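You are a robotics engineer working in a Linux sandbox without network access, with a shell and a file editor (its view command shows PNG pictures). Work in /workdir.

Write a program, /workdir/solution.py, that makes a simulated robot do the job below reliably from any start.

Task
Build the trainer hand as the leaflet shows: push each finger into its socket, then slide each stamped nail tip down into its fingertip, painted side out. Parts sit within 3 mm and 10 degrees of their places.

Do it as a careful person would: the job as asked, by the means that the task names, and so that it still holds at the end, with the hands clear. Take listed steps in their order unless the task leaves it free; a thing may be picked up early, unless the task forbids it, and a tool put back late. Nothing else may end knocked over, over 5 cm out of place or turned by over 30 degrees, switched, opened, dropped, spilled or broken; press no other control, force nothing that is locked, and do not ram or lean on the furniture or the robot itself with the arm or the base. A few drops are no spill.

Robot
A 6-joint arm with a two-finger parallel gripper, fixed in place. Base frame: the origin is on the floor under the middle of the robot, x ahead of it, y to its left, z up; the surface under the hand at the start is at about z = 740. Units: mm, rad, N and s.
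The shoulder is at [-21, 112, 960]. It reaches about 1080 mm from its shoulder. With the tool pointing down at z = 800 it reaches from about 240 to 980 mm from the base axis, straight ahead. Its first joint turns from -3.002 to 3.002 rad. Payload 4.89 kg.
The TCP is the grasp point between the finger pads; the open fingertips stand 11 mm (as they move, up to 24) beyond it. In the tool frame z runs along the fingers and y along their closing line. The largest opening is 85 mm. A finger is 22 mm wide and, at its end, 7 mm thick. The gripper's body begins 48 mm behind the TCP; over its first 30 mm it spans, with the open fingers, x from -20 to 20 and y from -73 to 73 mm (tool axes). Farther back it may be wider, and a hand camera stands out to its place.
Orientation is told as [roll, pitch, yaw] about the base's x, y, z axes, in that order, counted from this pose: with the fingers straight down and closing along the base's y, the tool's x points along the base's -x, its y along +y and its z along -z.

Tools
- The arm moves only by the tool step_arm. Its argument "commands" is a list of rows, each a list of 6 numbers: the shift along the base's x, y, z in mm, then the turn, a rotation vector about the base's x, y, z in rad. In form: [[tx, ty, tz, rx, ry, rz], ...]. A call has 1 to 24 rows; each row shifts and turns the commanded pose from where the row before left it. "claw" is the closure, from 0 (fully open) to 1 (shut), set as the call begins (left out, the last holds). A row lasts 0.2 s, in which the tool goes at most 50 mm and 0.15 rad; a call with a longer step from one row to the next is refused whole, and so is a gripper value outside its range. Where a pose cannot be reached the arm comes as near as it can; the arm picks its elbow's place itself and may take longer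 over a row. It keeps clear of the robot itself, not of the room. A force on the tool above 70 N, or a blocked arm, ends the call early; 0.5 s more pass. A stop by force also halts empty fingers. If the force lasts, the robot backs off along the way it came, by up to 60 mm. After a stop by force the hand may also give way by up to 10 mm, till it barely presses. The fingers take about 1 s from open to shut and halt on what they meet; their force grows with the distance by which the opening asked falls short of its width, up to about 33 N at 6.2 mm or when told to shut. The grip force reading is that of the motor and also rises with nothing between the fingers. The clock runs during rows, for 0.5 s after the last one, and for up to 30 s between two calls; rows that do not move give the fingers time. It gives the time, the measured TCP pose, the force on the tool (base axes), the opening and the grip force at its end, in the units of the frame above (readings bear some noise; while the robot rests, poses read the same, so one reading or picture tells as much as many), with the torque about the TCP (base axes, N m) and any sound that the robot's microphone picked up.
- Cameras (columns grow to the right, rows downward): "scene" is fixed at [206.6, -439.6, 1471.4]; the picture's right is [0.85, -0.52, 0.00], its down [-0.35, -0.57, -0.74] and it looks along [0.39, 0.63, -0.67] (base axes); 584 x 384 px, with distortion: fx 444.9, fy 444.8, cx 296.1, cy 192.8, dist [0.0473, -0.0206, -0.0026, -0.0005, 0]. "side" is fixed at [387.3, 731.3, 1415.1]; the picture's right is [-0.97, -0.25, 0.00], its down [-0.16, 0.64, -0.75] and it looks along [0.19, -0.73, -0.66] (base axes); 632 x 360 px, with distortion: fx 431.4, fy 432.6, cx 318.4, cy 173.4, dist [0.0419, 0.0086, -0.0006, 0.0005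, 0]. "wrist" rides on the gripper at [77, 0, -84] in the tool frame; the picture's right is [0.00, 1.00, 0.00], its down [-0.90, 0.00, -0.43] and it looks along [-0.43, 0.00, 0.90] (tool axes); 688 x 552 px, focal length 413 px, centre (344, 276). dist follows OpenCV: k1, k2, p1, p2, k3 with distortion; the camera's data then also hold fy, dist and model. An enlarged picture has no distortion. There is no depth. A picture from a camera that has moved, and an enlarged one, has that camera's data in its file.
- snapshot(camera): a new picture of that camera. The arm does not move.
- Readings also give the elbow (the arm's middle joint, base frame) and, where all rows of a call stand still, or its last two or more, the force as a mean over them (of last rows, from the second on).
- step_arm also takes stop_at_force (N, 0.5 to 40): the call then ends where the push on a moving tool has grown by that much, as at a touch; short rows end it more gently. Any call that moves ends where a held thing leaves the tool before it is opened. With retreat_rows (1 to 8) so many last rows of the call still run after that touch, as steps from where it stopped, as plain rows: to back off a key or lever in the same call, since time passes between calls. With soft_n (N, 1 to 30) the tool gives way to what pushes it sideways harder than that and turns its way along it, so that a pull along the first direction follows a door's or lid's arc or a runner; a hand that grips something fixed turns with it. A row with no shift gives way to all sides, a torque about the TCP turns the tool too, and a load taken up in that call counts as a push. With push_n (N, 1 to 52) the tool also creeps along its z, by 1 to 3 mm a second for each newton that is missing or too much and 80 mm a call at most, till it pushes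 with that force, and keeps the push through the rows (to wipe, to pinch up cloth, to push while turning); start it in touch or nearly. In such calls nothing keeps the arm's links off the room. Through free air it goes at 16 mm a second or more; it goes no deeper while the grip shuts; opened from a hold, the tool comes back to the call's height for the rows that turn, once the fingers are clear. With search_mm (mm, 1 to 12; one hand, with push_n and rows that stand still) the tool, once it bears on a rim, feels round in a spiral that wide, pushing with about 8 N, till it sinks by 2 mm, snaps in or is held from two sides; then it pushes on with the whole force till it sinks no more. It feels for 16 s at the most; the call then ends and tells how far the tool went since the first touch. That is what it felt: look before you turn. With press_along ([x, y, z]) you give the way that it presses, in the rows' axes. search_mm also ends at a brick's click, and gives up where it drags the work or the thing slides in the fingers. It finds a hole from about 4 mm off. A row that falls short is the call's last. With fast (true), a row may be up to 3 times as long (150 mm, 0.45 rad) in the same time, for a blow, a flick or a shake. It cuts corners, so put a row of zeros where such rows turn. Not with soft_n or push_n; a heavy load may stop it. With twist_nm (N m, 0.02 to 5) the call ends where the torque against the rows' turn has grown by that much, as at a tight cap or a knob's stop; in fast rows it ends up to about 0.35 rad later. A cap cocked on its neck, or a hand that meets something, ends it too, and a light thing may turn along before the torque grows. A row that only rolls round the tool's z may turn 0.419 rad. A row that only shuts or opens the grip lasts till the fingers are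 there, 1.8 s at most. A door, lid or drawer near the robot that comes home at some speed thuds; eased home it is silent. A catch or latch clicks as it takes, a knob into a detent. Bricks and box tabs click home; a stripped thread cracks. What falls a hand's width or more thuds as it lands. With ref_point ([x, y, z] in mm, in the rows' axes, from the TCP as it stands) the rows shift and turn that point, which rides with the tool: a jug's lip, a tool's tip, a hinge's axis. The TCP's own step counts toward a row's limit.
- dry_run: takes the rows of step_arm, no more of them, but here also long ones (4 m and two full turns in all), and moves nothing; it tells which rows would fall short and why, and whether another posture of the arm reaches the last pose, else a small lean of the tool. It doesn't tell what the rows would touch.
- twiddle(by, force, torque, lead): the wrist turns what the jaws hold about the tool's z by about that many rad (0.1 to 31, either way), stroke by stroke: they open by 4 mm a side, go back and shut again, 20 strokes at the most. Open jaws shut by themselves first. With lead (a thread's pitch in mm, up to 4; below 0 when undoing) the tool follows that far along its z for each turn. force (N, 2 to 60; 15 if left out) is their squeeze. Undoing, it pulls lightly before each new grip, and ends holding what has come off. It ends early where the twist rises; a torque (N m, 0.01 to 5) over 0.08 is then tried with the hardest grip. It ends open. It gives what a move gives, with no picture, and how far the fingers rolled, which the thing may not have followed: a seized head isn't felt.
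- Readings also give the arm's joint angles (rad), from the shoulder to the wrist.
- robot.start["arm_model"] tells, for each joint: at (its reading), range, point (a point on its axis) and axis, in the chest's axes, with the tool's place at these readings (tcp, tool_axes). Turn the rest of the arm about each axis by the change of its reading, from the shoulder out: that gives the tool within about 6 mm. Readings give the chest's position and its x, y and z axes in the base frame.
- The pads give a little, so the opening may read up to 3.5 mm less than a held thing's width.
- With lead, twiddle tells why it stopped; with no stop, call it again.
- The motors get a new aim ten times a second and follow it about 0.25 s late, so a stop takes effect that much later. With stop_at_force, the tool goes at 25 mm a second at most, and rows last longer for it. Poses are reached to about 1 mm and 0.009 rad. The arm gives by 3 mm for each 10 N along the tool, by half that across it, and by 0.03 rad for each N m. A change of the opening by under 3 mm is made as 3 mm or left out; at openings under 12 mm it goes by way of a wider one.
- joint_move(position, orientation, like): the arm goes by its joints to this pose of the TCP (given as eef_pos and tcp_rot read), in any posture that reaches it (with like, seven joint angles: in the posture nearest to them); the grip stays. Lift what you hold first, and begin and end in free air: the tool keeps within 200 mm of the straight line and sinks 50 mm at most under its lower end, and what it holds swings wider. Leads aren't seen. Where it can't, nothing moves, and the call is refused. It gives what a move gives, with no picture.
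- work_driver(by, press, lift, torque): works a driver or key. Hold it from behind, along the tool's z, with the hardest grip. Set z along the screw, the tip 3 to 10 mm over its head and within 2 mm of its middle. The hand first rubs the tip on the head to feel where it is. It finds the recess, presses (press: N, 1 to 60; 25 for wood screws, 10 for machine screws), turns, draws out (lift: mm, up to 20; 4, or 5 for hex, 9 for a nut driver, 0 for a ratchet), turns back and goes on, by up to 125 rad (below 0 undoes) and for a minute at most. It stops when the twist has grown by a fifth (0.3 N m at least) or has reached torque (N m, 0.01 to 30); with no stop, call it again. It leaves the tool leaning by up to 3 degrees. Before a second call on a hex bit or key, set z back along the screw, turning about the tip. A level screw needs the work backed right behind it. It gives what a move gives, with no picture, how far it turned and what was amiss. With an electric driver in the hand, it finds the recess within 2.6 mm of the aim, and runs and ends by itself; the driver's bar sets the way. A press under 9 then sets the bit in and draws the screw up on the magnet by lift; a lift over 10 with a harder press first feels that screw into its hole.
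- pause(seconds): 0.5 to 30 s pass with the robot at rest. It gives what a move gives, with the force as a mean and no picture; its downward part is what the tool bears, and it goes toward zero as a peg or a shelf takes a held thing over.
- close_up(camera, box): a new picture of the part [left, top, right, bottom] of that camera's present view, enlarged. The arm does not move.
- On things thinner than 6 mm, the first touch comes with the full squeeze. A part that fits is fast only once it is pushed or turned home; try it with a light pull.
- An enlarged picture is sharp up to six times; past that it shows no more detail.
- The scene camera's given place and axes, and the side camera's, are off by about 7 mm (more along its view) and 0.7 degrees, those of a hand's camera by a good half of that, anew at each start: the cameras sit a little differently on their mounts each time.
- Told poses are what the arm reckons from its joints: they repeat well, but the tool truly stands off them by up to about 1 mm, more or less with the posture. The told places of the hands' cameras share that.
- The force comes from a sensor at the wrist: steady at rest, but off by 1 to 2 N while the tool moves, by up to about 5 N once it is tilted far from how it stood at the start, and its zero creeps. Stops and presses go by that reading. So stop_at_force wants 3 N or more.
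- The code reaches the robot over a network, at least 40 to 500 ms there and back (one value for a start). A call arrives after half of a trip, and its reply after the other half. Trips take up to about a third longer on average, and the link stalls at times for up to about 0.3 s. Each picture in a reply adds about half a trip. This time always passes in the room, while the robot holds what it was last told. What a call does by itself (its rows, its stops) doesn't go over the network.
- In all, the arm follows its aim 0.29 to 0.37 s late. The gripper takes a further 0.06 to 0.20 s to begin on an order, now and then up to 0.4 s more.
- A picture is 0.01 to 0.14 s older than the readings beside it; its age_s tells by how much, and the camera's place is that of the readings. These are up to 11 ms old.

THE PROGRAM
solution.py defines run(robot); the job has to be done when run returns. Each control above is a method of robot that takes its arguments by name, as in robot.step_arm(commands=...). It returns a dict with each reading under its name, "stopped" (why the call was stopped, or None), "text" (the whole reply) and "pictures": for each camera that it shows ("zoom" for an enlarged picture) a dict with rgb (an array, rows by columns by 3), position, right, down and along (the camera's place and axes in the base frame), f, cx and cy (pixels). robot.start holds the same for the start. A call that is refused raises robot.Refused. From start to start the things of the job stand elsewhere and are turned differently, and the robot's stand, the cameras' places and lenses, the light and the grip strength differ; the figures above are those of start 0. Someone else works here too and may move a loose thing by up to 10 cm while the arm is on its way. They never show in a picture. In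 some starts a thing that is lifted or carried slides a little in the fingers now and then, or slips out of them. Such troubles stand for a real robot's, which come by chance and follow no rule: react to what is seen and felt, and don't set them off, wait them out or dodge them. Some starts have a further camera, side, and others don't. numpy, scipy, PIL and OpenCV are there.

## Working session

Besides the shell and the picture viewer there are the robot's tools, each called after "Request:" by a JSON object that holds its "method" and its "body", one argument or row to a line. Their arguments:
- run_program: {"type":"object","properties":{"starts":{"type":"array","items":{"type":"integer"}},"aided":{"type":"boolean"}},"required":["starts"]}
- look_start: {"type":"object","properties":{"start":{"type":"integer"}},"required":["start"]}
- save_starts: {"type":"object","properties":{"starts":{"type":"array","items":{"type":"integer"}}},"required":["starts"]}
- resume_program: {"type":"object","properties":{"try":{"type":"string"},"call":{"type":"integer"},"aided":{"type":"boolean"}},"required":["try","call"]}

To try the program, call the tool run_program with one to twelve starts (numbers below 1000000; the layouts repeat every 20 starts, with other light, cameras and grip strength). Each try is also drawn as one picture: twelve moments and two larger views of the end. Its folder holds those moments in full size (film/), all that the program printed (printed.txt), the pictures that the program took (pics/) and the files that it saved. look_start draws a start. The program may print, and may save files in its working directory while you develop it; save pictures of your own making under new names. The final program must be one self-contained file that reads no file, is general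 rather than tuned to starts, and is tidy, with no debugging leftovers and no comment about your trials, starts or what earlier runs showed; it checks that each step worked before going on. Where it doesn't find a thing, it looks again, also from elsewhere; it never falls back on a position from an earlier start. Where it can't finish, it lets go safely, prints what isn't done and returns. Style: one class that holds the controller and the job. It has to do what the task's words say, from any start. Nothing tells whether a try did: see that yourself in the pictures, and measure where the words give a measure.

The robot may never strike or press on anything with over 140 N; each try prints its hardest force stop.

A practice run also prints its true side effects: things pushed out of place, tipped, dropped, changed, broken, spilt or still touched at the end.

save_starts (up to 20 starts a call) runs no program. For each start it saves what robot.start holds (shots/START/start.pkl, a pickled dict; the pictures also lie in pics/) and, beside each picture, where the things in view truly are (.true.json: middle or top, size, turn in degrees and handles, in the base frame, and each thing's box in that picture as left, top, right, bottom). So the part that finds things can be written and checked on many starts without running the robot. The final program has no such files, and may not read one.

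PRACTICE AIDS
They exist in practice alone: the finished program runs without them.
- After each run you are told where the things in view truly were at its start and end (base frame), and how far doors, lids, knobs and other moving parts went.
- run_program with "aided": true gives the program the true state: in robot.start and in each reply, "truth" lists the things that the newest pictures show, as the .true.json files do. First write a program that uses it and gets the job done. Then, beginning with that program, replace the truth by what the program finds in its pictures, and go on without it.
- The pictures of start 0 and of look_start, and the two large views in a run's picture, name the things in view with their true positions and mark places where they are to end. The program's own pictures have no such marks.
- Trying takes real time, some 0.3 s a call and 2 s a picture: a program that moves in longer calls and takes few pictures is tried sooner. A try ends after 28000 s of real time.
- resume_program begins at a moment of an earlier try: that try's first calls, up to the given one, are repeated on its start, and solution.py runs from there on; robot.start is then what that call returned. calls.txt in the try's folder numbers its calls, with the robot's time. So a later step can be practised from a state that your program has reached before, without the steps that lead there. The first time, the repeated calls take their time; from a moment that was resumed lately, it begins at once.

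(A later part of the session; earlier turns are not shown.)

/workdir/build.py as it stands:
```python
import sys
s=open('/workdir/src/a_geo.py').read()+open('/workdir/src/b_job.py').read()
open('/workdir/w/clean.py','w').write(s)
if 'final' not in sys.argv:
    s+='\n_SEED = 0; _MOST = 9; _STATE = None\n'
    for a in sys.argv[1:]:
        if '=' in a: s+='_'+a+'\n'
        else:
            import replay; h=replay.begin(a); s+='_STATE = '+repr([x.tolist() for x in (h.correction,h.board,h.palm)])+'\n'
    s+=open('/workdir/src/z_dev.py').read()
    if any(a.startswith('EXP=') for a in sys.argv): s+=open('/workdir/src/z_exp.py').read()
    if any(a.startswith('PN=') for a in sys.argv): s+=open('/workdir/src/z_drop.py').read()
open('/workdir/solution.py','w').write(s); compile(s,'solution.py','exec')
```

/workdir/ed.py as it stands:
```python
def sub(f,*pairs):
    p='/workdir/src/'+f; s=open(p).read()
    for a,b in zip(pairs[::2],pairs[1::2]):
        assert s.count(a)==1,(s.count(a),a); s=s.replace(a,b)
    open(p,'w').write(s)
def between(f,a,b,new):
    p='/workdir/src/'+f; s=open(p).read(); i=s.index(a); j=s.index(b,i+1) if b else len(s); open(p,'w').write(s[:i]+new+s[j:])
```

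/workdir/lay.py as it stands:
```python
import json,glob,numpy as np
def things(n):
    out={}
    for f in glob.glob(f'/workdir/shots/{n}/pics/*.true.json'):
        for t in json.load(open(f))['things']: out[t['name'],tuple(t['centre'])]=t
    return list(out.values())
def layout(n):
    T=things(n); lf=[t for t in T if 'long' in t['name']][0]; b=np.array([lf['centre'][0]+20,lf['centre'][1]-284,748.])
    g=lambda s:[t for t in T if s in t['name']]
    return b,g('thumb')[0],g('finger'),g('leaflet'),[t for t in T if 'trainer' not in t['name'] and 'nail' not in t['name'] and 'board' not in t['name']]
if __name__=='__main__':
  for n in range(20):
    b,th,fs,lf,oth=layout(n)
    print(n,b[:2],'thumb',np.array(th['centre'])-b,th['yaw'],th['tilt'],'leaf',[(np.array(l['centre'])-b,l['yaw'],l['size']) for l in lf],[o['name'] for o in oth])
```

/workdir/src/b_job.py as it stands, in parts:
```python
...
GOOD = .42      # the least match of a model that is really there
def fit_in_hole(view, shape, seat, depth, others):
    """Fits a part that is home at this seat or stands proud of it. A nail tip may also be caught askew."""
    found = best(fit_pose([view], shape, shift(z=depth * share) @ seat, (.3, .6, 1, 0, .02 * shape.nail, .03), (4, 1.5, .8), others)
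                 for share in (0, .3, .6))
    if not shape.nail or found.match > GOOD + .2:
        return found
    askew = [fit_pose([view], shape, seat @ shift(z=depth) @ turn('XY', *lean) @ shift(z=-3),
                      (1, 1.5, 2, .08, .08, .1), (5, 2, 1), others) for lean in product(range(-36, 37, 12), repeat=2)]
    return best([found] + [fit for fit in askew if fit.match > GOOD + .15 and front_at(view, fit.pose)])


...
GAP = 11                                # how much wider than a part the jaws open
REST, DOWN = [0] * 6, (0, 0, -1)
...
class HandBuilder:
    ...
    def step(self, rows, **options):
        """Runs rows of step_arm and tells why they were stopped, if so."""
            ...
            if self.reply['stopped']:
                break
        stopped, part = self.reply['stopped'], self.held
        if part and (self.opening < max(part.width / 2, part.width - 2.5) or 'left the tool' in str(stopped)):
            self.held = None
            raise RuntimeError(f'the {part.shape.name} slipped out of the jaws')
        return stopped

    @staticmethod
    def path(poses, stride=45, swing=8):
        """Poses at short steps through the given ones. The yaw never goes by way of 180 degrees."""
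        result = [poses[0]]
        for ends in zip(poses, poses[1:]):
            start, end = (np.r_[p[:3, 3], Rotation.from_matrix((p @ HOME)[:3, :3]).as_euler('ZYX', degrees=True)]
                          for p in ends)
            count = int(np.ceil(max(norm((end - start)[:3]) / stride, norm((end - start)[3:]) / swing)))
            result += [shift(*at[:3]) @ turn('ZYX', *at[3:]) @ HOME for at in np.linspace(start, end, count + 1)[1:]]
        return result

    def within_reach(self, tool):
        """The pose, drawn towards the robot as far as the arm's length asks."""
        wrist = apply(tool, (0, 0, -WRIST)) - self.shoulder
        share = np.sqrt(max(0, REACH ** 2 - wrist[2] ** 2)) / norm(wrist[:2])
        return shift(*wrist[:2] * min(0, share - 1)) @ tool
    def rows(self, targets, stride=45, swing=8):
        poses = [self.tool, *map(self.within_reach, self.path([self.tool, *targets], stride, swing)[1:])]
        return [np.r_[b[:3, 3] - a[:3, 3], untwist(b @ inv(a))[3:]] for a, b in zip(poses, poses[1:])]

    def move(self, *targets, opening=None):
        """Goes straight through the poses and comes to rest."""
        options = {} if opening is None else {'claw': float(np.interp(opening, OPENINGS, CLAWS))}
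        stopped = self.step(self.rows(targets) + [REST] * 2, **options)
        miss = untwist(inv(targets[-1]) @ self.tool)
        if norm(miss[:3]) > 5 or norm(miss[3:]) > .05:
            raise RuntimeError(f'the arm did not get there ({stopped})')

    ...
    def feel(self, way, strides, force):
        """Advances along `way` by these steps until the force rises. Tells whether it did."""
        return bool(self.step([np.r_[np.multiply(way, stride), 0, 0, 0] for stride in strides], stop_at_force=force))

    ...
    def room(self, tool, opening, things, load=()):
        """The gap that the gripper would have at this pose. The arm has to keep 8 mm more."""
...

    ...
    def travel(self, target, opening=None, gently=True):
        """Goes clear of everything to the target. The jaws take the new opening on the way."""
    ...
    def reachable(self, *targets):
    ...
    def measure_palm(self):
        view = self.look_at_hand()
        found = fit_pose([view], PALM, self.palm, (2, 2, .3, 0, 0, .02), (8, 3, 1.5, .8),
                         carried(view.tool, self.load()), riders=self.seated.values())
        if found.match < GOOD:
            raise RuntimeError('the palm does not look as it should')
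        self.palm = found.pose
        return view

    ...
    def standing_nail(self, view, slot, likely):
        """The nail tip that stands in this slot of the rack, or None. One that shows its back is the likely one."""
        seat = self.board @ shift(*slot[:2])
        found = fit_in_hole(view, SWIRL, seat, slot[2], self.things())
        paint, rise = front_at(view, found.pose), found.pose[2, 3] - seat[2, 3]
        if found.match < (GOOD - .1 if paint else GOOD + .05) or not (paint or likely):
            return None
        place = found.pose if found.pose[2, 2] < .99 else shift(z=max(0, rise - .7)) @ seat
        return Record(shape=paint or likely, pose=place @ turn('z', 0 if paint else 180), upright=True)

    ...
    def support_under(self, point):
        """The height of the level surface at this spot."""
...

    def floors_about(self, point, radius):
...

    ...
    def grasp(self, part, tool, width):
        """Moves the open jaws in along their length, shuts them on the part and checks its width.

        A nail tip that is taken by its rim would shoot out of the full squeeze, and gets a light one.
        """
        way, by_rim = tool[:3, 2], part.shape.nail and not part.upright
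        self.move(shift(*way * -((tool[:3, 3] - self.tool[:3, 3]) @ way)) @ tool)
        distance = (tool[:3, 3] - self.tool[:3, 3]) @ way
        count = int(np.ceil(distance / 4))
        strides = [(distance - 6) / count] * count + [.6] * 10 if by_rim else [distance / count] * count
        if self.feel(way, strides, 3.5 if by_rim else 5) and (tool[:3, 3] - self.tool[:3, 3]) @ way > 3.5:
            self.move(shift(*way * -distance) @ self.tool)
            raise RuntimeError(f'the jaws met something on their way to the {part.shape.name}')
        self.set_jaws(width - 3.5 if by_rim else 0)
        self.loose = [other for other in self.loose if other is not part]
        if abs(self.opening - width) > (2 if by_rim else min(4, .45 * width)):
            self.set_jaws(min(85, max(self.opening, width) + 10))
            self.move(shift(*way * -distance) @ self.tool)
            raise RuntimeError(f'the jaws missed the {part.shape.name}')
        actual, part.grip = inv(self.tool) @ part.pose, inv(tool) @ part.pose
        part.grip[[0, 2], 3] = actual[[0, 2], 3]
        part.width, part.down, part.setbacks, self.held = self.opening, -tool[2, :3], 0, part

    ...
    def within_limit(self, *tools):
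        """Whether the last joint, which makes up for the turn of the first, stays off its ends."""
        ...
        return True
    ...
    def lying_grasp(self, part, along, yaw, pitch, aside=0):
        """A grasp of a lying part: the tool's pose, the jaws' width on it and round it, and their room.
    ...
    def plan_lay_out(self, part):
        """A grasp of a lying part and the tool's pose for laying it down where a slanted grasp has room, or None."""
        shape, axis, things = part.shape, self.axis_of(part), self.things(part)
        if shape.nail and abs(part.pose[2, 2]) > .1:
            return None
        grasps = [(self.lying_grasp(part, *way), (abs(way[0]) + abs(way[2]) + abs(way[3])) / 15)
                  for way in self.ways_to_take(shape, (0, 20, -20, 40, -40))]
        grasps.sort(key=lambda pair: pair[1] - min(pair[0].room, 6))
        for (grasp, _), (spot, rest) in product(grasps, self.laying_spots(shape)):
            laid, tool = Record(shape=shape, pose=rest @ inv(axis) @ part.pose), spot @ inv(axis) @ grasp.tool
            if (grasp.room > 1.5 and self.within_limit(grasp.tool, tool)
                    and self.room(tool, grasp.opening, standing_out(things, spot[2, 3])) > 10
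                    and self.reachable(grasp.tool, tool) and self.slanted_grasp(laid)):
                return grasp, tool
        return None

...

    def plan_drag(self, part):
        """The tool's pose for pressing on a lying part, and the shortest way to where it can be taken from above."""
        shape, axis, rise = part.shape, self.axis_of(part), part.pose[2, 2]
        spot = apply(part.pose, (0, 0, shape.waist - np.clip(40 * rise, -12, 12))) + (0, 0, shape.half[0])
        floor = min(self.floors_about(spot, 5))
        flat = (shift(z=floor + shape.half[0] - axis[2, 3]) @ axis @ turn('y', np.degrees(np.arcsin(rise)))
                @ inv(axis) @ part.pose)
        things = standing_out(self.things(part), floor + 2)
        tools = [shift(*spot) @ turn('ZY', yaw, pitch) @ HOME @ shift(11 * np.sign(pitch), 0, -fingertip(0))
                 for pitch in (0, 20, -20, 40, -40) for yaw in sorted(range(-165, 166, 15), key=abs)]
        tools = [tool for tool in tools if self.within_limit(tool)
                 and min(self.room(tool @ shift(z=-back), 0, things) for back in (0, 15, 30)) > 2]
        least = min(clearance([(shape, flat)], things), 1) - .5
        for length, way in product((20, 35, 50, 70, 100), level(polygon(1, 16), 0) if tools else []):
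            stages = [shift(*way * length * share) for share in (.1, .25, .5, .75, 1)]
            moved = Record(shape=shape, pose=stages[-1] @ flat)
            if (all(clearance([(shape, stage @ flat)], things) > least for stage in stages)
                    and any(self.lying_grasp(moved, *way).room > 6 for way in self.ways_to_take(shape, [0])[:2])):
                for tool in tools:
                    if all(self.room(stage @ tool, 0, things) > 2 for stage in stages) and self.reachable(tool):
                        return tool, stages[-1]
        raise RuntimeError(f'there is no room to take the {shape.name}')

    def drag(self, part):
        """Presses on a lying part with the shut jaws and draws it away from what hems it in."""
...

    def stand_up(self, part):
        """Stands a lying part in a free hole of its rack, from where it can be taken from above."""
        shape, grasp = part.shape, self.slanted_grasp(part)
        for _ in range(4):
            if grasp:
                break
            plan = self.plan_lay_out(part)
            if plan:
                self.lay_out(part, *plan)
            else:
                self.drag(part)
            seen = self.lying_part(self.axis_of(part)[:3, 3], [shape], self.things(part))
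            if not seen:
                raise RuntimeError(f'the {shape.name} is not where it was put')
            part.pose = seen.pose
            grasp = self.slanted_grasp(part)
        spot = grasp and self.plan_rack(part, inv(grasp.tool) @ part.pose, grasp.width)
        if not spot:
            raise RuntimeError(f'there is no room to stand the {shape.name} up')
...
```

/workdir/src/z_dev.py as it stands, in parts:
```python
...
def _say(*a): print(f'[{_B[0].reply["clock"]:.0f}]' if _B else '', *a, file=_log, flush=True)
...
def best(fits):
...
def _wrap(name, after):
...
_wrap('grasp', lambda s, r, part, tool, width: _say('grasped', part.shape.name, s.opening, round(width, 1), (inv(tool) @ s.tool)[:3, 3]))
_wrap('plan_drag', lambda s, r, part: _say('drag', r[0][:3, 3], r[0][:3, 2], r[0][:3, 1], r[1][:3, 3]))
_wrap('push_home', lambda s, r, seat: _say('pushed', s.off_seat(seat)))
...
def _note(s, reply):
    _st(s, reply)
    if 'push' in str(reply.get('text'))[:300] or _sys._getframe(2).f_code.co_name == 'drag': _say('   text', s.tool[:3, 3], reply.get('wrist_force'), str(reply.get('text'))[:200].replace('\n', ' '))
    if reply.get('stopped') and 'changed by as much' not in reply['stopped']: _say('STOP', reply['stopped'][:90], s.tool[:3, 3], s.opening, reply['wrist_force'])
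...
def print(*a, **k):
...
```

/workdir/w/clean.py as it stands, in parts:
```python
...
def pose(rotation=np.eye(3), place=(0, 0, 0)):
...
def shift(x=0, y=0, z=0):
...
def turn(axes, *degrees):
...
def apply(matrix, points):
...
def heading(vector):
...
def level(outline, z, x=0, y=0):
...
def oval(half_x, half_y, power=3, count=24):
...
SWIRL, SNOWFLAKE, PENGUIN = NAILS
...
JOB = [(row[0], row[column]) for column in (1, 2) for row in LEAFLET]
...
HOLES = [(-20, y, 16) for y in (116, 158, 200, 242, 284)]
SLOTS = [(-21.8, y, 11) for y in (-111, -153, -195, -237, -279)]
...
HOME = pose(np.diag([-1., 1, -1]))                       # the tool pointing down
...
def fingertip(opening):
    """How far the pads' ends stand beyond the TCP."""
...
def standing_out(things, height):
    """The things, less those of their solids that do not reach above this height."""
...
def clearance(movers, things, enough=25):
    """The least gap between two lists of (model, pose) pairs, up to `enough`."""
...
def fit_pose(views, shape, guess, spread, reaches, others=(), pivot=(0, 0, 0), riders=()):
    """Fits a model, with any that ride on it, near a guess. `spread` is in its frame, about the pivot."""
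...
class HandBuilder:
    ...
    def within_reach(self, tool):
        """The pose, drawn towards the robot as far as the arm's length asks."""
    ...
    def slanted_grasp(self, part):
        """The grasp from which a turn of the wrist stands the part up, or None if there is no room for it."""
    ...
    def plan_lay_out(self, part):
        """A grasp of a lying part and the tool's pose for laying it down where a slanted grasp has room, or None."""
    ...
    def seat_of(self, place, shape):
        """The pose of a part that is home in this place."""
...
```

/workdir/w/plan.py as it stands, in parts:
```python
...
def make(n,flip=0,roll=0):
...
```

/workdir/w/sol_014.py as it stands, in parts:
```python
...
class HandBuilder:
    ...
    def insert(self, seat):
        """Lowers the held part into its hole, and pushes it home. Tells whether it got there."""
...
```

View /workdir/w/m.png

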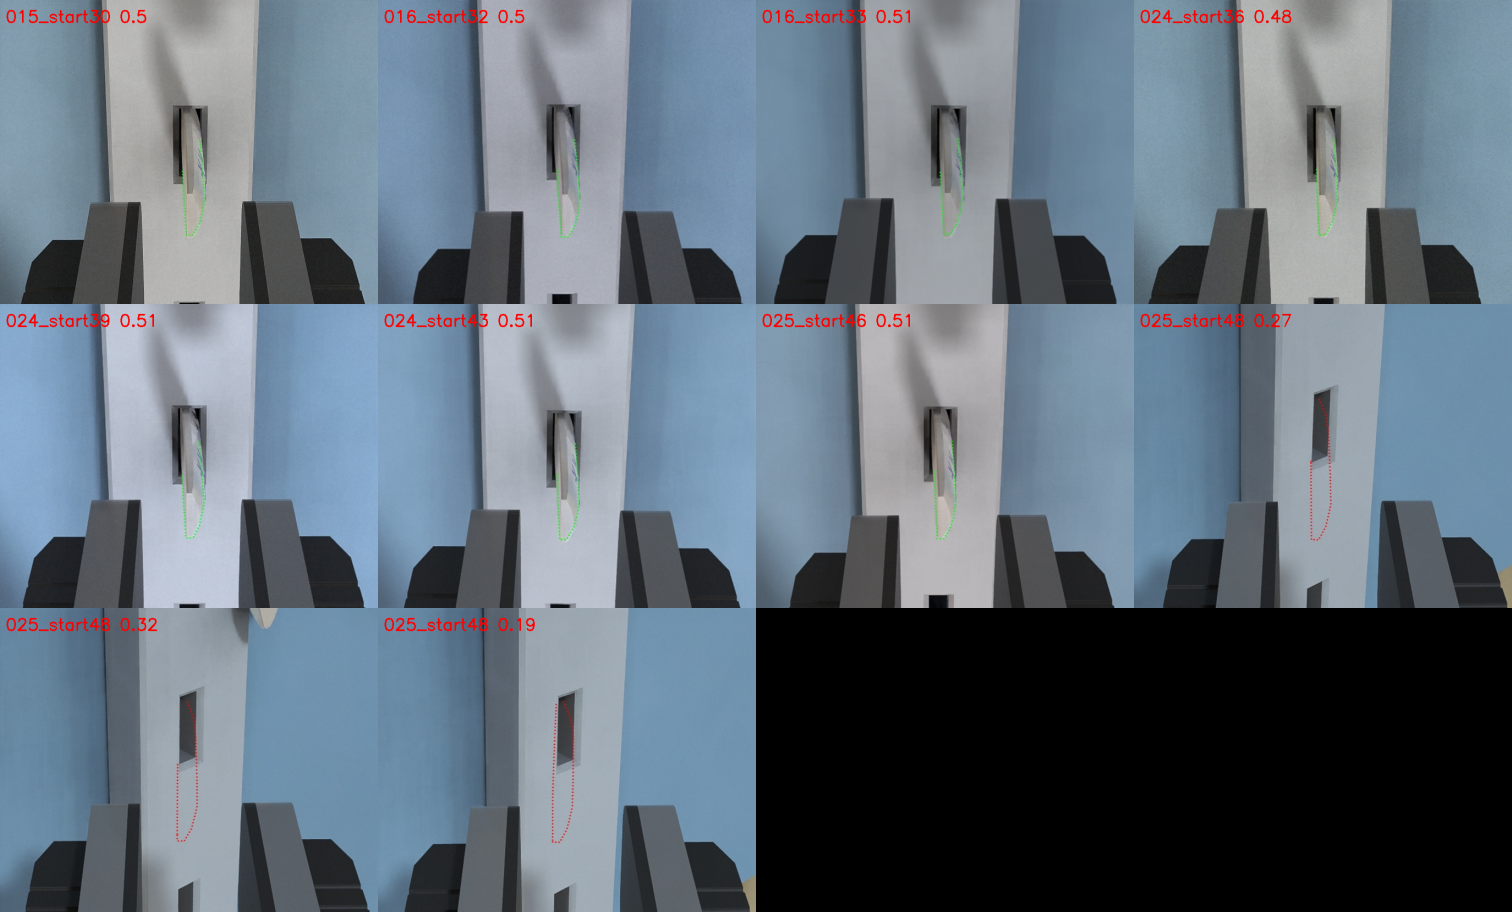

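```bash
cd /workdir && cat > w/e1.py <<'E'
import sys; sys.path.insert(0,'/workdir')
from ed import *
f='/workdir/src/b_job.py'
sub(f,'''    found = best(fit_pose([view], shape, shift(z=depth * share) @ seat, (.3, .6, 1, 0, .02 * shape.nail, .03), (4, 1.5, .8), others)
                 for share in (0, .3, .6))
''','''    found = best(fit_pose([view], shape, seat @ shift(0, aside, depth * share), (.3, .6, 1, 0, .02 * shape.nail, .03),
                          (4, 1.5, .8), others) for aside, share in [(0, 0), (-.8, 0), (.8, 0), (0, .3), (0, .6)])
''','''        if found.match < (GOOD - .1 if paint else GOOD + .05) or not (paint or likely):''',
'''        if found.match < (GOOD - .15 if paint else GOOD + .05) or not (paint or likely):''',
'''        if found.match < GOOD:
            raise RuntimeError(f'the {shape.name} is no longer where it was')
        change''','''        if found.match < GOOD - .1 * shape.nail:
            raise RuntimeError(f'the {shape.name} is no longer where it was')
        change''',
'''    @staticmethod
    def ways_to_take(shape, pitches):
        """Arguments for lying_grasp: across a finger's body, and over the ends of a part that is short enough."""
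        reach = shape.top - shape.waist - 10
        across = product((0, reach, -reach), (0, 180), pitches, [0])
        endwise = product([shape.top / 2 - shape.waist], (90, -90), pitches, (0, 5, -5))
        return [*([] if shape.nail else across), *(endwise if shape.top + GAP < 85 else [])]
''','''    @staticmethod
    def ways_to_take(shape):
        """Arguments for lying_grasp: across a finger's body, and over the ends of a part that is short enough."""
        reach, pitches = shape.top - shape.waist - 10, [0] if shape.nail else (0, 20, -20, 40, -40)
        across = product((0, reach, -reach), (0, 180), pitches, [0])
        endwise = product([shape.top / 2 - shape.waist], (90, -90), pitches, (0, 5, -5))
        return [*([] if shape.nail else across), *(endwise if shape.top + GAP < 85 else [])]
''','''                  for way in self.ways_to_take(shape, (0, 20, -20, 40, -40))]''','''                  for way in self.ways_to_take(shape)]''',
'''                self.drag(part)''','''                self.sweep(part)''')
between(f,'    def plan_drag(self, part):','    def stand_up(self, part):','''    def way_out(self, part, frame, things):
        """How far a lying part has to slide along the frame's x to lie free on one floor, or None."""
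        shape, least = part.shape, min(clearance([(part.shape, part.pose)], things), 1) - .5
        for length in range(5, 125, 5):
            moved = frame @ shift(length) @ inv(frame) @ part.pose
            middle = apply(moved, (0, 0, shape.top / 2))
            if clearance([(shape, moved)], things) < least:
                return None
            floors = self.floors_about(middle, shape.top / 2 + 8) | self.floors_about(middle, 12)
            if length > 15 and len(floors) == 1:
                above = shift(*middle[:2], max(floors) + fingertip(45)) @ frame @ inv(shift(*frame[:3, 3])) @ HOME
                if self.room(above, 45, standing_out(things, max(floors) + 2)) > 6:
                    return length
        return None

    def plan_sweep(self, part):
        """The pose of the shut jaws on the floor beside a lying part, and the shift that pushes it into the open."""
        shape, dots = part.shape, apply(part.pose, np.vstack([body.dots for body in part.shape.solids]))
        middle, floor = apply(part.pose, (0, 0, shape.top / 2)), self.support_under(dots[dots[:, 2].argmin()])
        things, choices = standing_out(self.things(part), floor + 2), []
        for bearing in range(0, 360, 15):
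            frame = shift(*middle[:2], floor) @ turn('z', bearing)
            length, points = self.way_out(part, frame, things), apply(inv(frame), dots)
            for aside, rake, pitch, yaw in product(range(-12, 13, 3), (0, 18, 35), (0, 20, -20, 40, -40), (90, -90)):
                rear = points[abs(points[:, 1] - aside) < 14]
                if length and len(rear):
                    run_up = 3 - (rear[:, 0] - 6 * (rear[:, 2] > 5) - rear[:, 2] * np.tan(np.radians(rake))).min()
                    tool = (frame @ shift(-run_up, aside) @ turn('YX', rake, pitch) @ shift(-6.5, 9 * np.sign(pitch))
                            @ turn('z', yaw) @ HOME @ shift(z=-fingertip(0)))
                    cost = length / 25 + abs(aside) / 5 + rake / 12 + abs(pitch) / 5 + 4 * abs(frame[:, 0] @ part.pose[:, 2])
                    choices.append(Record(tool=tool, way=frame[:3, 0] * (run_up + length), cost=cost))
        for choice in sorted(choices, key=lambda choice: choice.cost):
            stages = ([shift(*choice.way * share) @ choice.tool for share in np.linspace(0, 1, 7)]
                      + [choice.tool @ shift(z=-back) for back in (15, 30)])
            if (self.within_limit(choice.tool) and abs(self.support_under(apply(choice.tool, (0, 0, fingertip(0)))) - floor) < 1
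                    and all(self.room(stage, 0, things) > 1.5 for stage in stages) and self.reachable(choice.tool, stages[6])):
                return choice.tool, shift(*choice.way)
        raise RuntimeError(f'there is no room to take the {shape.name}')

    def sweep(self, part):
        """Pushes a lying part away from what hems it in, with the flat of the shut jaws brushing the floor."""
        tool, way = self.plan_sweep(part)
        self.travel(shift(z=30) @ tool, 0)
        self.feel(DOWN, [4] * 6 + [.7] * 16, 3.5)
        self.step(self.rows([way @ self.tool], 2.5), push_n=3, press_along=DOWN)
        self.move(shift(z=30) @ self.tool)
        part.pose = way @ part.pose

''')
sub('/workdir/src/z_dev.py',"_wrap('plan_drag', lambda s, r, part: _say('drag',","_wrap('plan_sweep', lambda s, r, part: _say('sweep',","== 'drag'","== 'sweep'")
E
python w/e1.py && python build.py final && cat w/plan2.py
```

```text
Traceback (most recent call last):
  File "/workdir/w/e1.py", line 4, in <module>
    sub(f,'''    found = best(fit_pose([view], shape, shift(z=depth * share) @ seat, (.3, .6, 1, 0, .02 * shape.nail, .03), (4, 1.5, .8), others)
    ~~~^^^^^^^^^^^^^^^^^^^^^^^^^^^^^^^^^^^^^^^^^^^^^^^^^^^^^^^^^^^^^^^^^^^^^^^^^^^^^^^^^^^^^^^^^^^^^^^^^^^^^^^^^^^^^^^^^^^^^^^^^^^^^^^^^^^^^^^^^^
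  File "/workdir/ed.py", line 2, in sub
    p='/workdir/src/'+f; s=open(p).read()
                           ~~~~^^^
FileNotFoundError: [Errno 2] No such file or directory: '/workdir/src//workdir/src/b_job.py'
```

```bash
cd /workdir && sed -i "s#f='/workdir/src/b_job.py'#f='b_job.py'#; s#sub('/workdir/src/z_dev.py'#sub('z_dev.py'#" w/e1.py && python w/e1.py && cat > w/e2.py <<'E'
import sys; sys.path.insert(0,'/workdir')
from ed import *
f='b_job.py'
between(f,'    def way_out(self, part, frame, things):','    def plan_sweep(self, part):','''    def way_out(self, part, frame, things):
        """How far a lying part has to be pushed along the frame's x to lie across it in the open, or None."""
        shape, least = part.shape, min(clearance([(part.shape, part.pose)], things), 1) - .5
        outline = level(oval(shape.half[1] + 8, shape.top / 2 + 6), 0)
        for length in range(5, 125, 5):
            end = frame @ shift(length)
            if clearance([(shape, end @ inv(frame) @ part.pose)], things) < least:
                break
            floors = {self.support_under(point) for point in apply(end, outline)}
            flat = end @ shift(0, -shape.top / 2, max(floors) + shape.half[0] - end[2, 3]) @ turn('ZY', 90, 90)
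            if (length > 15 and len(floors) == 1
                    and self.lying_grasp(Record(shape=shape, pose=flat), *self.ways_to_take(shape)[0]).room > 6):
                return length
        return None

''')
sub(f,'''        tool, way = self.plan_sweep(part)
''','''        self.loose = [other for other in self.loose if other is not part]
        tool, way = self.plan_sweep(part)
        self.loose.append(part)
''')
E
python w/e2.py && python build.py final && cat w/plan2.py; grep -h "survey" runs/025_start4[2589]/log.txt | grep -v "fit\|best\|picture" | cut -c1-220 | awk '{$1="";print}' | uniq | head -50
```

```text
from plan import *
import time,sys
for n in map(int,sys.argv[1:]) if sys.argv[1:] else range(20):
  for flip in (0,180):
    h,part=make(n,flip); h.reachable=lambda *t:all(np.allclose(h.within_reach(x),x) for x in t)
    t=time.time()
    if h.slanted_grasp(part): print(n,flip,'direct'); continue
    try:
        g,tool=h.plan_lay_out(part); rel=inv(h.axis_of(part))@g.tool
        print(n,flip,round(g.room,1),round(g.width),'tilt',round(np.degrees(np.arccos(min(1,-g.tool[2,2])))),'yaw',round(wrap(heading(g.tool[:,1])-90)),round(wrap(heading(tool[:,1])-90)),tool[:3,3]-h.board[:3,3],round(time.time()-t,1))
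    except RuntimeError as e: print(n,flip,e)
 survey [594.05 128.13 747.71] 0.1 [594.28 123.67 747.83] 0.1 [('thumb', [-81.0, 220.0, 10.0], 136, 1, 1.0)] missing []
 survey [593.95 128. 747.71] 0.1 [594.59 123.49 747.47] 0.3 [('long f', [25.0, -158.0, 9.0], 93, 0, -1.0)] missing []
 survey [593.91 127.74 747.71] 0.0 [594.15 123.77 747.64] 0.1 [('teal p', [-31.0, -111.0, 21.0], 180, 50, -0.6)] missing []
 survey [593.87 127.85 747.71] 0.1 [594.3 123.62 747.64] 0.1 [('teal p', [-31.0, -111.0, 21.0], -180, 50, -0.6)] missing []
 survey [593.96 127.92 747.71] 0.1 [594.22 123.43 747.57] 0.1 [('teal p', [10.0, -219.0, 1.0], 26, 0, 1.0)] missing []
 survey [593.74 127.72 747.71] 0.1 [594.21 123.56 747.6 ] 0.1 [('teal p', [-31.0, -111.0, 21.0], 180, 50, -0.6)] missing []
 survey [593.92 127.75 747.71] 0.0 [594.3 123.59 747.66] 0.1 [('teal p', [-32.0, -111.0, 22.0], -180, 50, -0.6)] missing []
 survey [593.92 127.87 747.71] 0.0 [594.05 123.5 747.48] 0.1 [('teal p', [-31.0, -111.0, 21.0], 180, 50, -0.6)] missing []
 survey [593.84 127.81 747.71] 0.0 [593.95 123.54 747.49] 0.1 [('blue s', [-31.0, -114.0, 21.0], -165, 48, -0.6), ('teal p', [-31.0, -152.0, 21.0], 177, 49, -0.7)] missing []
 survey [593.76 128.07 747.71] 0.0 [594.02 123.71 747.55] 0.1 [('blue s', [-32.0, -153.0, 21.0], -179, 49, -0.7), ('teal p', [-31.0, -194.0, 21.0], 179, 49, -0.7)] missing []
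 survey [593.79 127.88 747.71] 0.0 [594.05 123.66 747.51] 0.0 [('blue s', [-31.0, -111.0, 21.0], -180, 50, -0.6), ('teal p', [-31.0, -152.0, 21.0], 177, 49, -0.7)] missing []
 survey [593.76 128.16 747.71] 0.0 [594.08 123.47 747.64] 0.1 [('blue s', [-31.0, -111.0, 21.0], -180, 50, -0.6), ('teal p', [-32.0, -153.0, 21.0], 178, 49, -0.7)] missing []
 survey [593.55 127.86 747.71] -0.0 [594.06 123.71 747.46] 0.1 [('blue s', [-31.0, -111.0, 21.0], 180, 50, -0.6), ('teal p', [-31.0, -155.0, 21.0], -168, 48, -0.7)] missing []
 survey [593.74 128.27 747.71] 0.0 [594.08 123.62 747.59] 0.1 [('blue s', [-31.0, -112.0, 22.0], -180, 50, -0.6), ('teal p', [-32.0, -153.0, 21.0], 179, 49, -0.7)] missing []
 survey [644.67 79.1 748.63] 0.1 [644.59 74.39 748.81] 0.1 [('thumb', [74.0, 232.0, 11.0], 47, 2, 1.0)] missing []
 survey [644.15 79.18 748.63] 0.0 [644.44 74.33 748.72] -0.0 [('thumb', [41.0, 90.0, 11.0], 1, -4, -1.0)] missing []
 survey [644.55 79.34 748.63] 0.0 [644.72 74.54 748.62] -0.0 [('thumb', [41.0, 90.0, 10.0], 1, -3, -1.0)] missing []
 survey [644.38 79.35 748.63] 0.1 [644.94 74.47 748.61] -0.1 [('thumb', [41.0, 90.0, 11.0], 1, -4, -1.0)] missing []
 survey [644.62 79.2 748.63] 0.0 [644.47 74.41 748.69] -0.0 [('thumb', [41.0, 90.0, 11.0], 1, -5, -1.0)] missing []
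 survey [644.35 79.23 748.63] 0.1 [644.62 74.31 748.66] -0.0 [('thumb', [41.0, 90.0, 11.0], 2, -3, -1.0)] missing []
 survey [644.21 79.34 748.63] 0.0 [644.76 74.5 748.71] -0.0 [('thumb', [41.0, 90.0, 11.0], 2, -3, -1.0)] missing []
 survey [644.44 78.94 748.63] 0.0 [644.75 74.47 748.59] 0.1 [('thumb', [41.0, 90.0, 11.0], 1, -4, -1.0)] missing []
 survey [746.95 -19.78 747.97] 0.1 [746.7 -23.96 748. ] 0.0 [('thumb', [35.0, 276.0, 10.0], -152, 1, 1.0)] missing []
 survey [747.07 -19.77 747.97] 0.1 [746.81 -24.18 747.86] 0.1 [('thumb', [-114.0, 164.0, 1.0], 140, 0, 1.0)] missing []
 survey [746.92 -19.62 747.97] 0.1 [747.36 -24.11 747.69] 0.1 [] missing []
 survey [747.29 -19.78 747.97] 0.1 [747.16 -24.14 747.65] 0.1 [] missing []
 survey [747.15 -19.7 747.97] 0.1 [747.24 -24.23 747.78] -0.1 [('blue s', [-32.0, -195.0, 21.0], 179, 49, -0.7)] missing []
 survey [747.1 -19.63 747.97] 0.1 [747.16 -24.2 747.76] -0.1 [('blue s', [-32.0, -153.0, 21.0], -179, 49, -0.7), ('white ', [-32.0, -237.0, 21.0], -179, 49, -0.7)] missing []
 survey [747.17 -19.86 747.97] 0.1 [747.18 -24.13 747.69] -0.1 [('blue s', [-32.0, -153.0, 21.0], 180, 49, -0.7)] missing ['white ']
 survey [747.13 -19.54 747.97] 0.1 [747.12 -24.13 747.77] -0.1 [('blue s', [-32.0, -153.0, 21.0], 180, 49, -0.7), ('white ', [-32.0, -195.0, 21.0], 179, 49, -0.7)] missing []
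 survey [747.14 -19.36 747.97] 0.1 [747.03 -24.11 747.65] -0.1 [('blue s', [-32.0, -154.0, 21.0], -179, 49, -0.7), ('white ', [-32.0, -237.0, 21.0], -179, 49, -0.7)] missing []
 survey [747.46 -19.44 747.97] 0.0 [747.34 -24.17 747.83] -0.1 [('blue s', [-32.0, -153.0, 21.0], -179, 49, -0.7)] missing ['white ']
 survey [747.09 -19.71 747.97] 0.1 [747.15 -24.04 747.75] -0.1 [('blue s', [14.0, -145.0, 1.0], -17, 1, -1.0)] missing ['white ']
 survey [747.17 -19.87 747.97] 0.1 [747.16 -24.12 747.7 ] -0.1 [('blue s', [-32.0, -153.0, 21.0], 180, 49, -0.7), ('white ', [-32.0, -237.0, 21.0], 180, 49, -0.7)] missing []
 survey [746.93 -19.76 747.97] 0.1 [747.08 -24.32 747.67] -0.1 [('blue s', [-31.0, -153.0, 21.0], 180, 49, -0.7), ('white ', [-31.0, -234.0, 20.0], 166, 49, -0.6)] missing []
 survey [747.13 -19.62 747.97] 0.1 [747.14 -24.33 747.71] -0.1 [('blue s', [-31.0, -153.0, 21.0], -179, 49, -0.7), ('white ', [-32.0, -195.0, 21.0], 180, 50, -0.6)] missing []
 survey [747.04 -19.71 747.97] 0.1 [746.97 -24.21 747.75] -0.1 [('blue s', [-31.0, -153.0, 21.0], -180, 49, -0.7), ('white ', [-32.0, -195.0, 21.0], 179, 49, -0.6)] missing []
 survey [746.79 -19.59 747.97] 0.1 [747.14 -24.5 747.69] -0.1 [('blue s', [-31.0, -193.0, 21.0], 166, 48, -0.7), ('white ', [-31.0, -234.0, 21.0], 166, 48, -0.7)] missing []
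 survey [747.18 -19.35 747.97] 0.1 [747.1 -24.27 747.72] -0.1 [('blue s', [-32.0, -153.0, 21.0], -179, 49, -0.7), ('white ', [-32.0, -237.0, 21.0], -179, 49, -0.7)] missing []
 survey [645.33 -18.73 748.44] 0.1 [645.29 -23.77 748.61] 0.1 [('thumb', [-63.0, 222.0, 9.0], 81, 1, 1.0)] missing []
 survey [645.1 -18.77 748.44] 0.1 [645.71 -23.54 748.43] 0.1 [('thumb', [-123.0, 232.0, 3.0], 88, -1, -0.0)] missing []
 survey [645.42 -18.78 748.44] 0.1 [645.36 -23.78 748.31] -0.0 [] missing []
 survey [645.43 -18.77 748.44] 0.1 [645.32 -23.78 748.14] -0.1 [] missing []
 survey [645.36 -18.58 748.44] 0.1 [645.42 -23.6 748.63] -0.1 [('blue s', [-32.0, -155.0, 21.0], -168, 48, -0.6)] missing []
 survey [645.25 -18.7 748.44] 0.1 [645.17 -23.72 748.67] -0.1 [('blue s', [-32.0, -152.0, 21.0], 179, 48, -0.7)] missing []
 survey [645.25 -18.77 748.44] 0.1 [645.26 -23.79 748.54] -0.1 [('blue s', [-32.0, -114.0, 21.0], -165, 48, -0.6)] missing []
 survey [645.42 -18.55 748.44] 0.1 [645.4 -23.68 748.6 ] -0.1 [('blue s', [-32.0, -155.0, 21.0], -165, 48, -0.6)] missing []
 survey [645.35 -18.87 748.44] 0.1 [645.29 -23.86 748.57] -0.1 [('blue s', [-32.0, -114.0, 21.0], -166, 48, -0.6)] missing []
 survey [645.32 -18.77 748.44] 0.1 [645.38 -23.76 748.68] -0.0 [('blue s', [-32.0, -154.0, 21.0], 179, 48, -0.7)] missing []
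```

```bash
cd /workdir && cat w/plan.py; cat > w/plan3.py <<'E'
from plan import *
import time,sys
rng=np.random.default_rng(int(sys.argv[1]))
def setup(n,done):
    h,_=make(n,0); h.loose=[]; h.seated={}; h.reachable=lambda *t:all(np.allclose(h.within_reach(x),x) for x in t)
    for place,shape in JOB[:done]: h.seated[place,shape.nail]=shape,inv(h.palm)@h.seat_of(place,shape)
    rest=JOB[done+1:]
    for hole,(p,s) in zip([HOLES[i] for i in rng.permutation(5)],[r for r in rest if not r[1].nail]): h.loose.append(Record(shape=s,pose=h.board@shift(*hole[:2]),upright=True))
    for hole,(p,s) in zip([SLOTS[i] for i in rng.permutation(5)],[r for r in rest if r[1].nail]): h.loose.append(Record(shape=s,pose=h.board@shift(*hole[:2]),upright=True))
    return h,JOB[done][1]
for k in range(int(sys.argv[2])):
    n=int(rng.integers(20)); done=int(rng.integers(10)); h,shape=setup(n,done)
    while True:
        lean=shape.nail and rng.random()<.3
        if lean:
            side=rng.choice([-1,1]); yaw=rng.uniform(-35,35)+(180 if side<0 else 0); slope=rng.uniform(20,33); x=-20+13*side; y=rng.uniform(-290,-100)
            F=h.board@shift(x,y,11)@turn('z',yaw)@turn('y',slope)@shift(11/np.sin(np.radians(slope))-17-1,0,1.9)
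            P=F@turn('ZYZ',rng.choice([0,180]),90,rng.choice([0,180]))@shift(z=-17)
        else:
            x,y=rng.uniform(-70,70),(rng.uniform(-310,110) if shape.nail else rng.uniform(-100,300))
            c=apply(h.board,(x,y,0)); fl=h.support_under(c)
            if len(h.floors_about(c,shape.top/2*.5))>1: continue
            P=shift(c[0],c[1],fl+shape.half[0]+.1)@turn('ZYZ',rng.uniform(0,360),90,rng.choice([0,180]))@shift(z=-shape.top/2)
        if clearance([(shape,shift(z=.6)@P)],h.things())>0: break
    part=Record(shape=shape,pose=P,upright=False); h.loose.append(part); t=time.time()
    out='direct' if h.slanted_grasp(part) else 'lay' if h.plan_lay_out(part) else None
    if not out:
        h.loose.pop()
        try:
            tool,way=h.plan_sweep(part); out=f'sweep {way[:2,3]} tool z {tool[:3,2]}'
        except RuntimeError: out='NONE'
    print(n,done,shape.name[:6],'lean' if lean else 'flat',apply(inv(h.board)@P,(0,0,shape.top/2)).round(),round(heading(P[:,2])),round(np.degrees(np.arcsin(P[2,2]))),out,round(time.time()-t,1),flush=True)
E
cd w && (timeout 500 python plan3.py 1 45 > p1.txt 2>&1 & timeout 500 python plan3.py 2 45 > p2.txt 2>&1; wait); cat p1.txt p2.txt | grep -v " lay \| direct " | head -70; cat p1.txt p2.txt | grep -c " lay \| direct "
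```

```text
import sys; sys.path.insert(0,'/workdir'); sys.path.insert(0,'/workdir/w')
from clean import *
import lay,pickle
np.set_printoptions(precision=1,suppress=True,linewidth=170)
class R:
    Refused=KeyError
def make(n,flip=0,roll=0):
    r=R(); r.start=pickle.load(open(f'/workdir/shots/{n}/start.pkl','rb')); h=HandBuilder(r)
    b,th,fs,lf,_=lay.layout(n)
    h.board=shift(*b); h.palm=shift(*b)@shift(y=-5)
    table=h.board@shift(z=-8); h.furniture=[(model([box((-900, 900), (-1200, 1200), (-60, 0))]), table)]
    foot=level(rounded(5,210,0),740,b[0]+195,b[1]); up=np.array((135,0,265))
    h.furniture.append((model([solid(np.vstack([foot, foot + up, foot + up * (2, 2, 0)]))]), np.eye(4)))
    for y,s in [(284,LONG),(200,MEDIUM),(158,LITTLE)]: h.loose.append(Record(shape=s,pose=h.board@shift(-20,y)@turn('z',20),upright=True))
    h.seated['index',False]=MEDIUM,shift(0,38.34,84)
    part=Record(shape=THUMB,pose=shift(*th['centre'])@turn('z',th['yaw']-90+flip)@turn('YZ',90,roll)@shift(z=-31),upright=False)
    h.loose.append(part); h.reachable=lambda *t:True
    return h,part
if __name__=='__main__':
  for n in range(20):
    h,part=make(n)
    reach=13
    ways = [(along, yaw, pitch) for along in (0, reach, -reach) for yaw in (0, 180) for pitch in (0, 20, -20, 40, -40)]+[(-PEG / 2, yaw, pitch) for yaw in (90, -90) for pitch in (0, 20, -20)]
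    g=[(round(h.lying_grasp(part,*w).room,1),w,h.within_limit(h.lying_grasp(part,*w).tool)) for w in ways]
    print(n,'slant',round(h.lying_grasp(part,-5,0,45).room,1),'vert',[x[0] for x in g if x[1][2]==0],sorted(g)[-2:])
9 5 blue s lean [   2. -140.    9.] -177 24 NONE 23.4
6 1 thumb flat [ 31. 116.  10.] 100 0 NONE 49.1
0 7 blue s lean [ -40. -147.   10.] 1 27 NONE 11.6
2 5 blue s lean [ -37. -108.   11.] -170 -30 NONE 17.9
6 9 blue s lean [ -37. -156.   11.] -17 30 NONE 16.0
2 3 medium flat [-7. 47. 21.] 40 0 NONE 24.3
10 6 teal p lean [  -1. -195.   10.] 4 -27 NONE 14.1
8 7 blue s flat [ 21. -64.  14.] 24 0 NONE 25.8
3 6 teal p lean [  -1. -210.   10.] 170 27 sweep [  -0.  -136.2] tool z [ 0.  0. -1.] 2.1
4 9 blue s lean [  -1. -215.   10.] -12 -27 sweep [  -0.  -131.7] tool z [ 0.  0. -1.] 2.0
11 9 blue s flat [32. 55. 14.] 18 0 NONE 23.7
7 6 teal p lean [  -1. -261.   10.] -8 -27 sweep [ -0.  -86.1] tool z [ 0.  0. -1.] 1.8
2 9 blue s flat [-32. -47.  14.] -71 0 sweep [-100.1   57.8] tool z [ 0.5 -0.3 -0.8] 18.2
17 6 teal p lean [   2. -237.    9.] 146 22 sweep [  -0.  -110.2] tool z [ 0.  0. -1.] 2.0
13 8 white  flat [-34.   3.  14.] 129 0 sweep [-86.8 -50.1] tool z [ 0.5  0.3 -0.8] 13.3
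12 0 medium flat [ 30. 170.   9.] -101 0 NONE 21.2
14 6 teal p lean [ -41. -162.    9.] 23 24 NONE 9.2
18 1 thumb flat [-56. 105.  10.] -75 0 NONE 15.3
14 7 blue s flat [29. 53. 14.] 53 0 sweep [104.4 -60.3] tool z [-0.3 -0.6 -0.8] 45.8
16 6 teal p lean [ -38. -256.   10.] 18 29 NONE 8.2
13 8 white  flat [  11. -280.    2.] -136 0 sweep [ -0.  -67.8] tool z [ 0.  0. -1.] 1.4
11 6 teal p flat [16. 38. 14.] 179 0 NONE 102.8
3 5 blue s lean [   4. -109.    8.] 153 21 NONE 20.7
14 7 blue s flat [  7. -44.  14.] 175 0 sweep [-125.3    0. ] tool z [ 0.   0.6 -0.8] 50.1
19 7 blue s lean [ -41. -124.    9.] 21 25 NONE 8.3
1 6 teal p flat [ 33. -46.  14.] 4 0 sweep [ 18.7 -69.9] tool z [-0.1  0.6 -0.8] 15.7
8 8 white  flat [-31.  30.  14.] 134 0 sweep [-93.2 -93.2] tool z [ 0.4  0.4 -0.8] 13.3
6 6 teal p flat [ 25. -31.  14.] 58 0 NONE 76.9
18 8 white  lean [ -39. -216.   10.] -171 -27 sweep [ -34.  -126.9] tool z [-0.3  0.1 -0.9] 3.0
10 6 teal p lean [ -36. -267.   11.] 14 33 sweep [ -0.  -76.2] tool z [ 0.  0. -1.] 1.2
9 8 white  flat [ -56. -249.    2.] -157 0 sweep [ -0.  -94.2] tool z [ 0.  0. -1.] 1.2
2 9 blue s lean [  -2. -213.   10.] 153 28 sweep [  -0.  -132.5] tool z [ 0.  0. -1.] 2.6
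15 6 teal p lean [ -39. -278.   10.] -173 -27 sweep [ -0.  -66.1] tool z [ 0.  0. -1.] 1.0
19 7 blue s lean [   4. -182.    8.] 21 -22 sweep [  33.9 -126.4] tool z [ 0.  0. -1.] 2.9
11 5 blue s flat [63. 66.  2.] -83 0 sweep [ 62.5 -36.1] tool z [-0.3  0.2 -1. ] 11.1
0 8 white  flat [67. -6.  2.] -27 0 sweep [  66.3 -114.8] tool z [-0.2  0.3 -1. ] 11.9
17 7 blue s flat [-39. -17.  14.] -76 0 sweep [-77.9 -20.9] tool z [ 0.6  0.1 -0.8] 3.1
53
```

```bash
cd /workdir && cat > w/plan4.py <<'E'
from plan import *
h,_=make(9,0); h.loose=[]; h.seated={}
shape=SWIRL; slope=24
F=h.board@shift(-7,-140,11)@turn('z',3)@turn('y',slope)@shift(11/np.sin(np.radians(slope))-17-1,0,1.9)
P=F@turn('ZYZ',180,90,0)@shift(z=-17); part=Record(shape=shape,pose=P)
dots=apply(part.pose, np.vstack([body.dots for body in part.shape.solids]))
middle, floor = apply(part.pose, (0, 0, shape.top / 2)), h.support_under(dots[dots[:, 2].argmin()])
things = standing_out(h.things(part), floor + 2)
print(floor, clearance([(shape,P)],things), apply(inv(h.board),dots).min(0),apply(inv(h.board),dots).max(0))
for bearing in range(-90, 91, 15):
    frame = shift(*middle[:2], floor) @ turn('z', bearing)
    length, points = h.way_out(part, frame, things), apply(inv(frame), dots); out=[]
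    for aside in range(-24,25,4):
        rear = points[abs(points[:, 1] - aside) < 14]
        if not len(rear): out.append(None); continue
        run_up = 3 - (rear[:, 0] - 6 * (rear[:, 2] > 5)).min()
        tool = frame @ shift(-run_up, aside) @ shift(-6.5) @ turn('z', 90) @ HOME @ shift(z=-fingertip(0))
        out.append(round(float(h.room(tool,0,things))))
    print(bearing,length,out)
E
cd w && python plan4.py
```

```text
748.0 0.5999029898343453 [ -14.3 -146.2    0.7] [  17.7 -132.4   16.5]
-90 None [-4, -4, -5, -5, -5, -5, -2, 0, 0, 0, 1, 3, 6]
-75 None [-5, -5, -4, -5, -5, -5, -5, -4, -3, -3, -3, -2, 2]
-60 60 [-5, -5, -5, -5, -5, -5, -5, -5, -5, -4, -1, 0, 0]
-45 40 [-5, -5, -5, -5, -5, -5, -5, -5, -5, -5, -4, -4, 6]
-30 25 [-5, -5, -5, -5, -5, -5, -5, -5, -5, -5, -5, -4, 2]
-15 20 [None, -5, -4, -4, -5, -5, -5, -5, -5, -5, -5, -5, None]
0 20 [None, -5, -5, -5, -5, -5, -5, -5, -5, -5, -5, -5, None]
15 20 [None, -5, -5, -5, -5, -5, -5, -5, -5, -5, -5, -5, None]
30 25 [3, -5, -5, -5, -5, -5, -5, -5, -5, -5, -5, -5, -5]
45 None [7, -3, -5, -5, -5, -5, -5, -5, -5, -5, -5, -5, -5]
60 None [10, 4, -1, -5, -5, -5, -5, -5, -5, -5, -5, -5, -5]
75 None [14, 10, 6, 2, -2, -5, -5, -5, -5, -5, -4, -5, -5]
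90 None [22, 18, 14, 10, 6, 2, -2, -5, -5, -5, -5, -4, -4]
```

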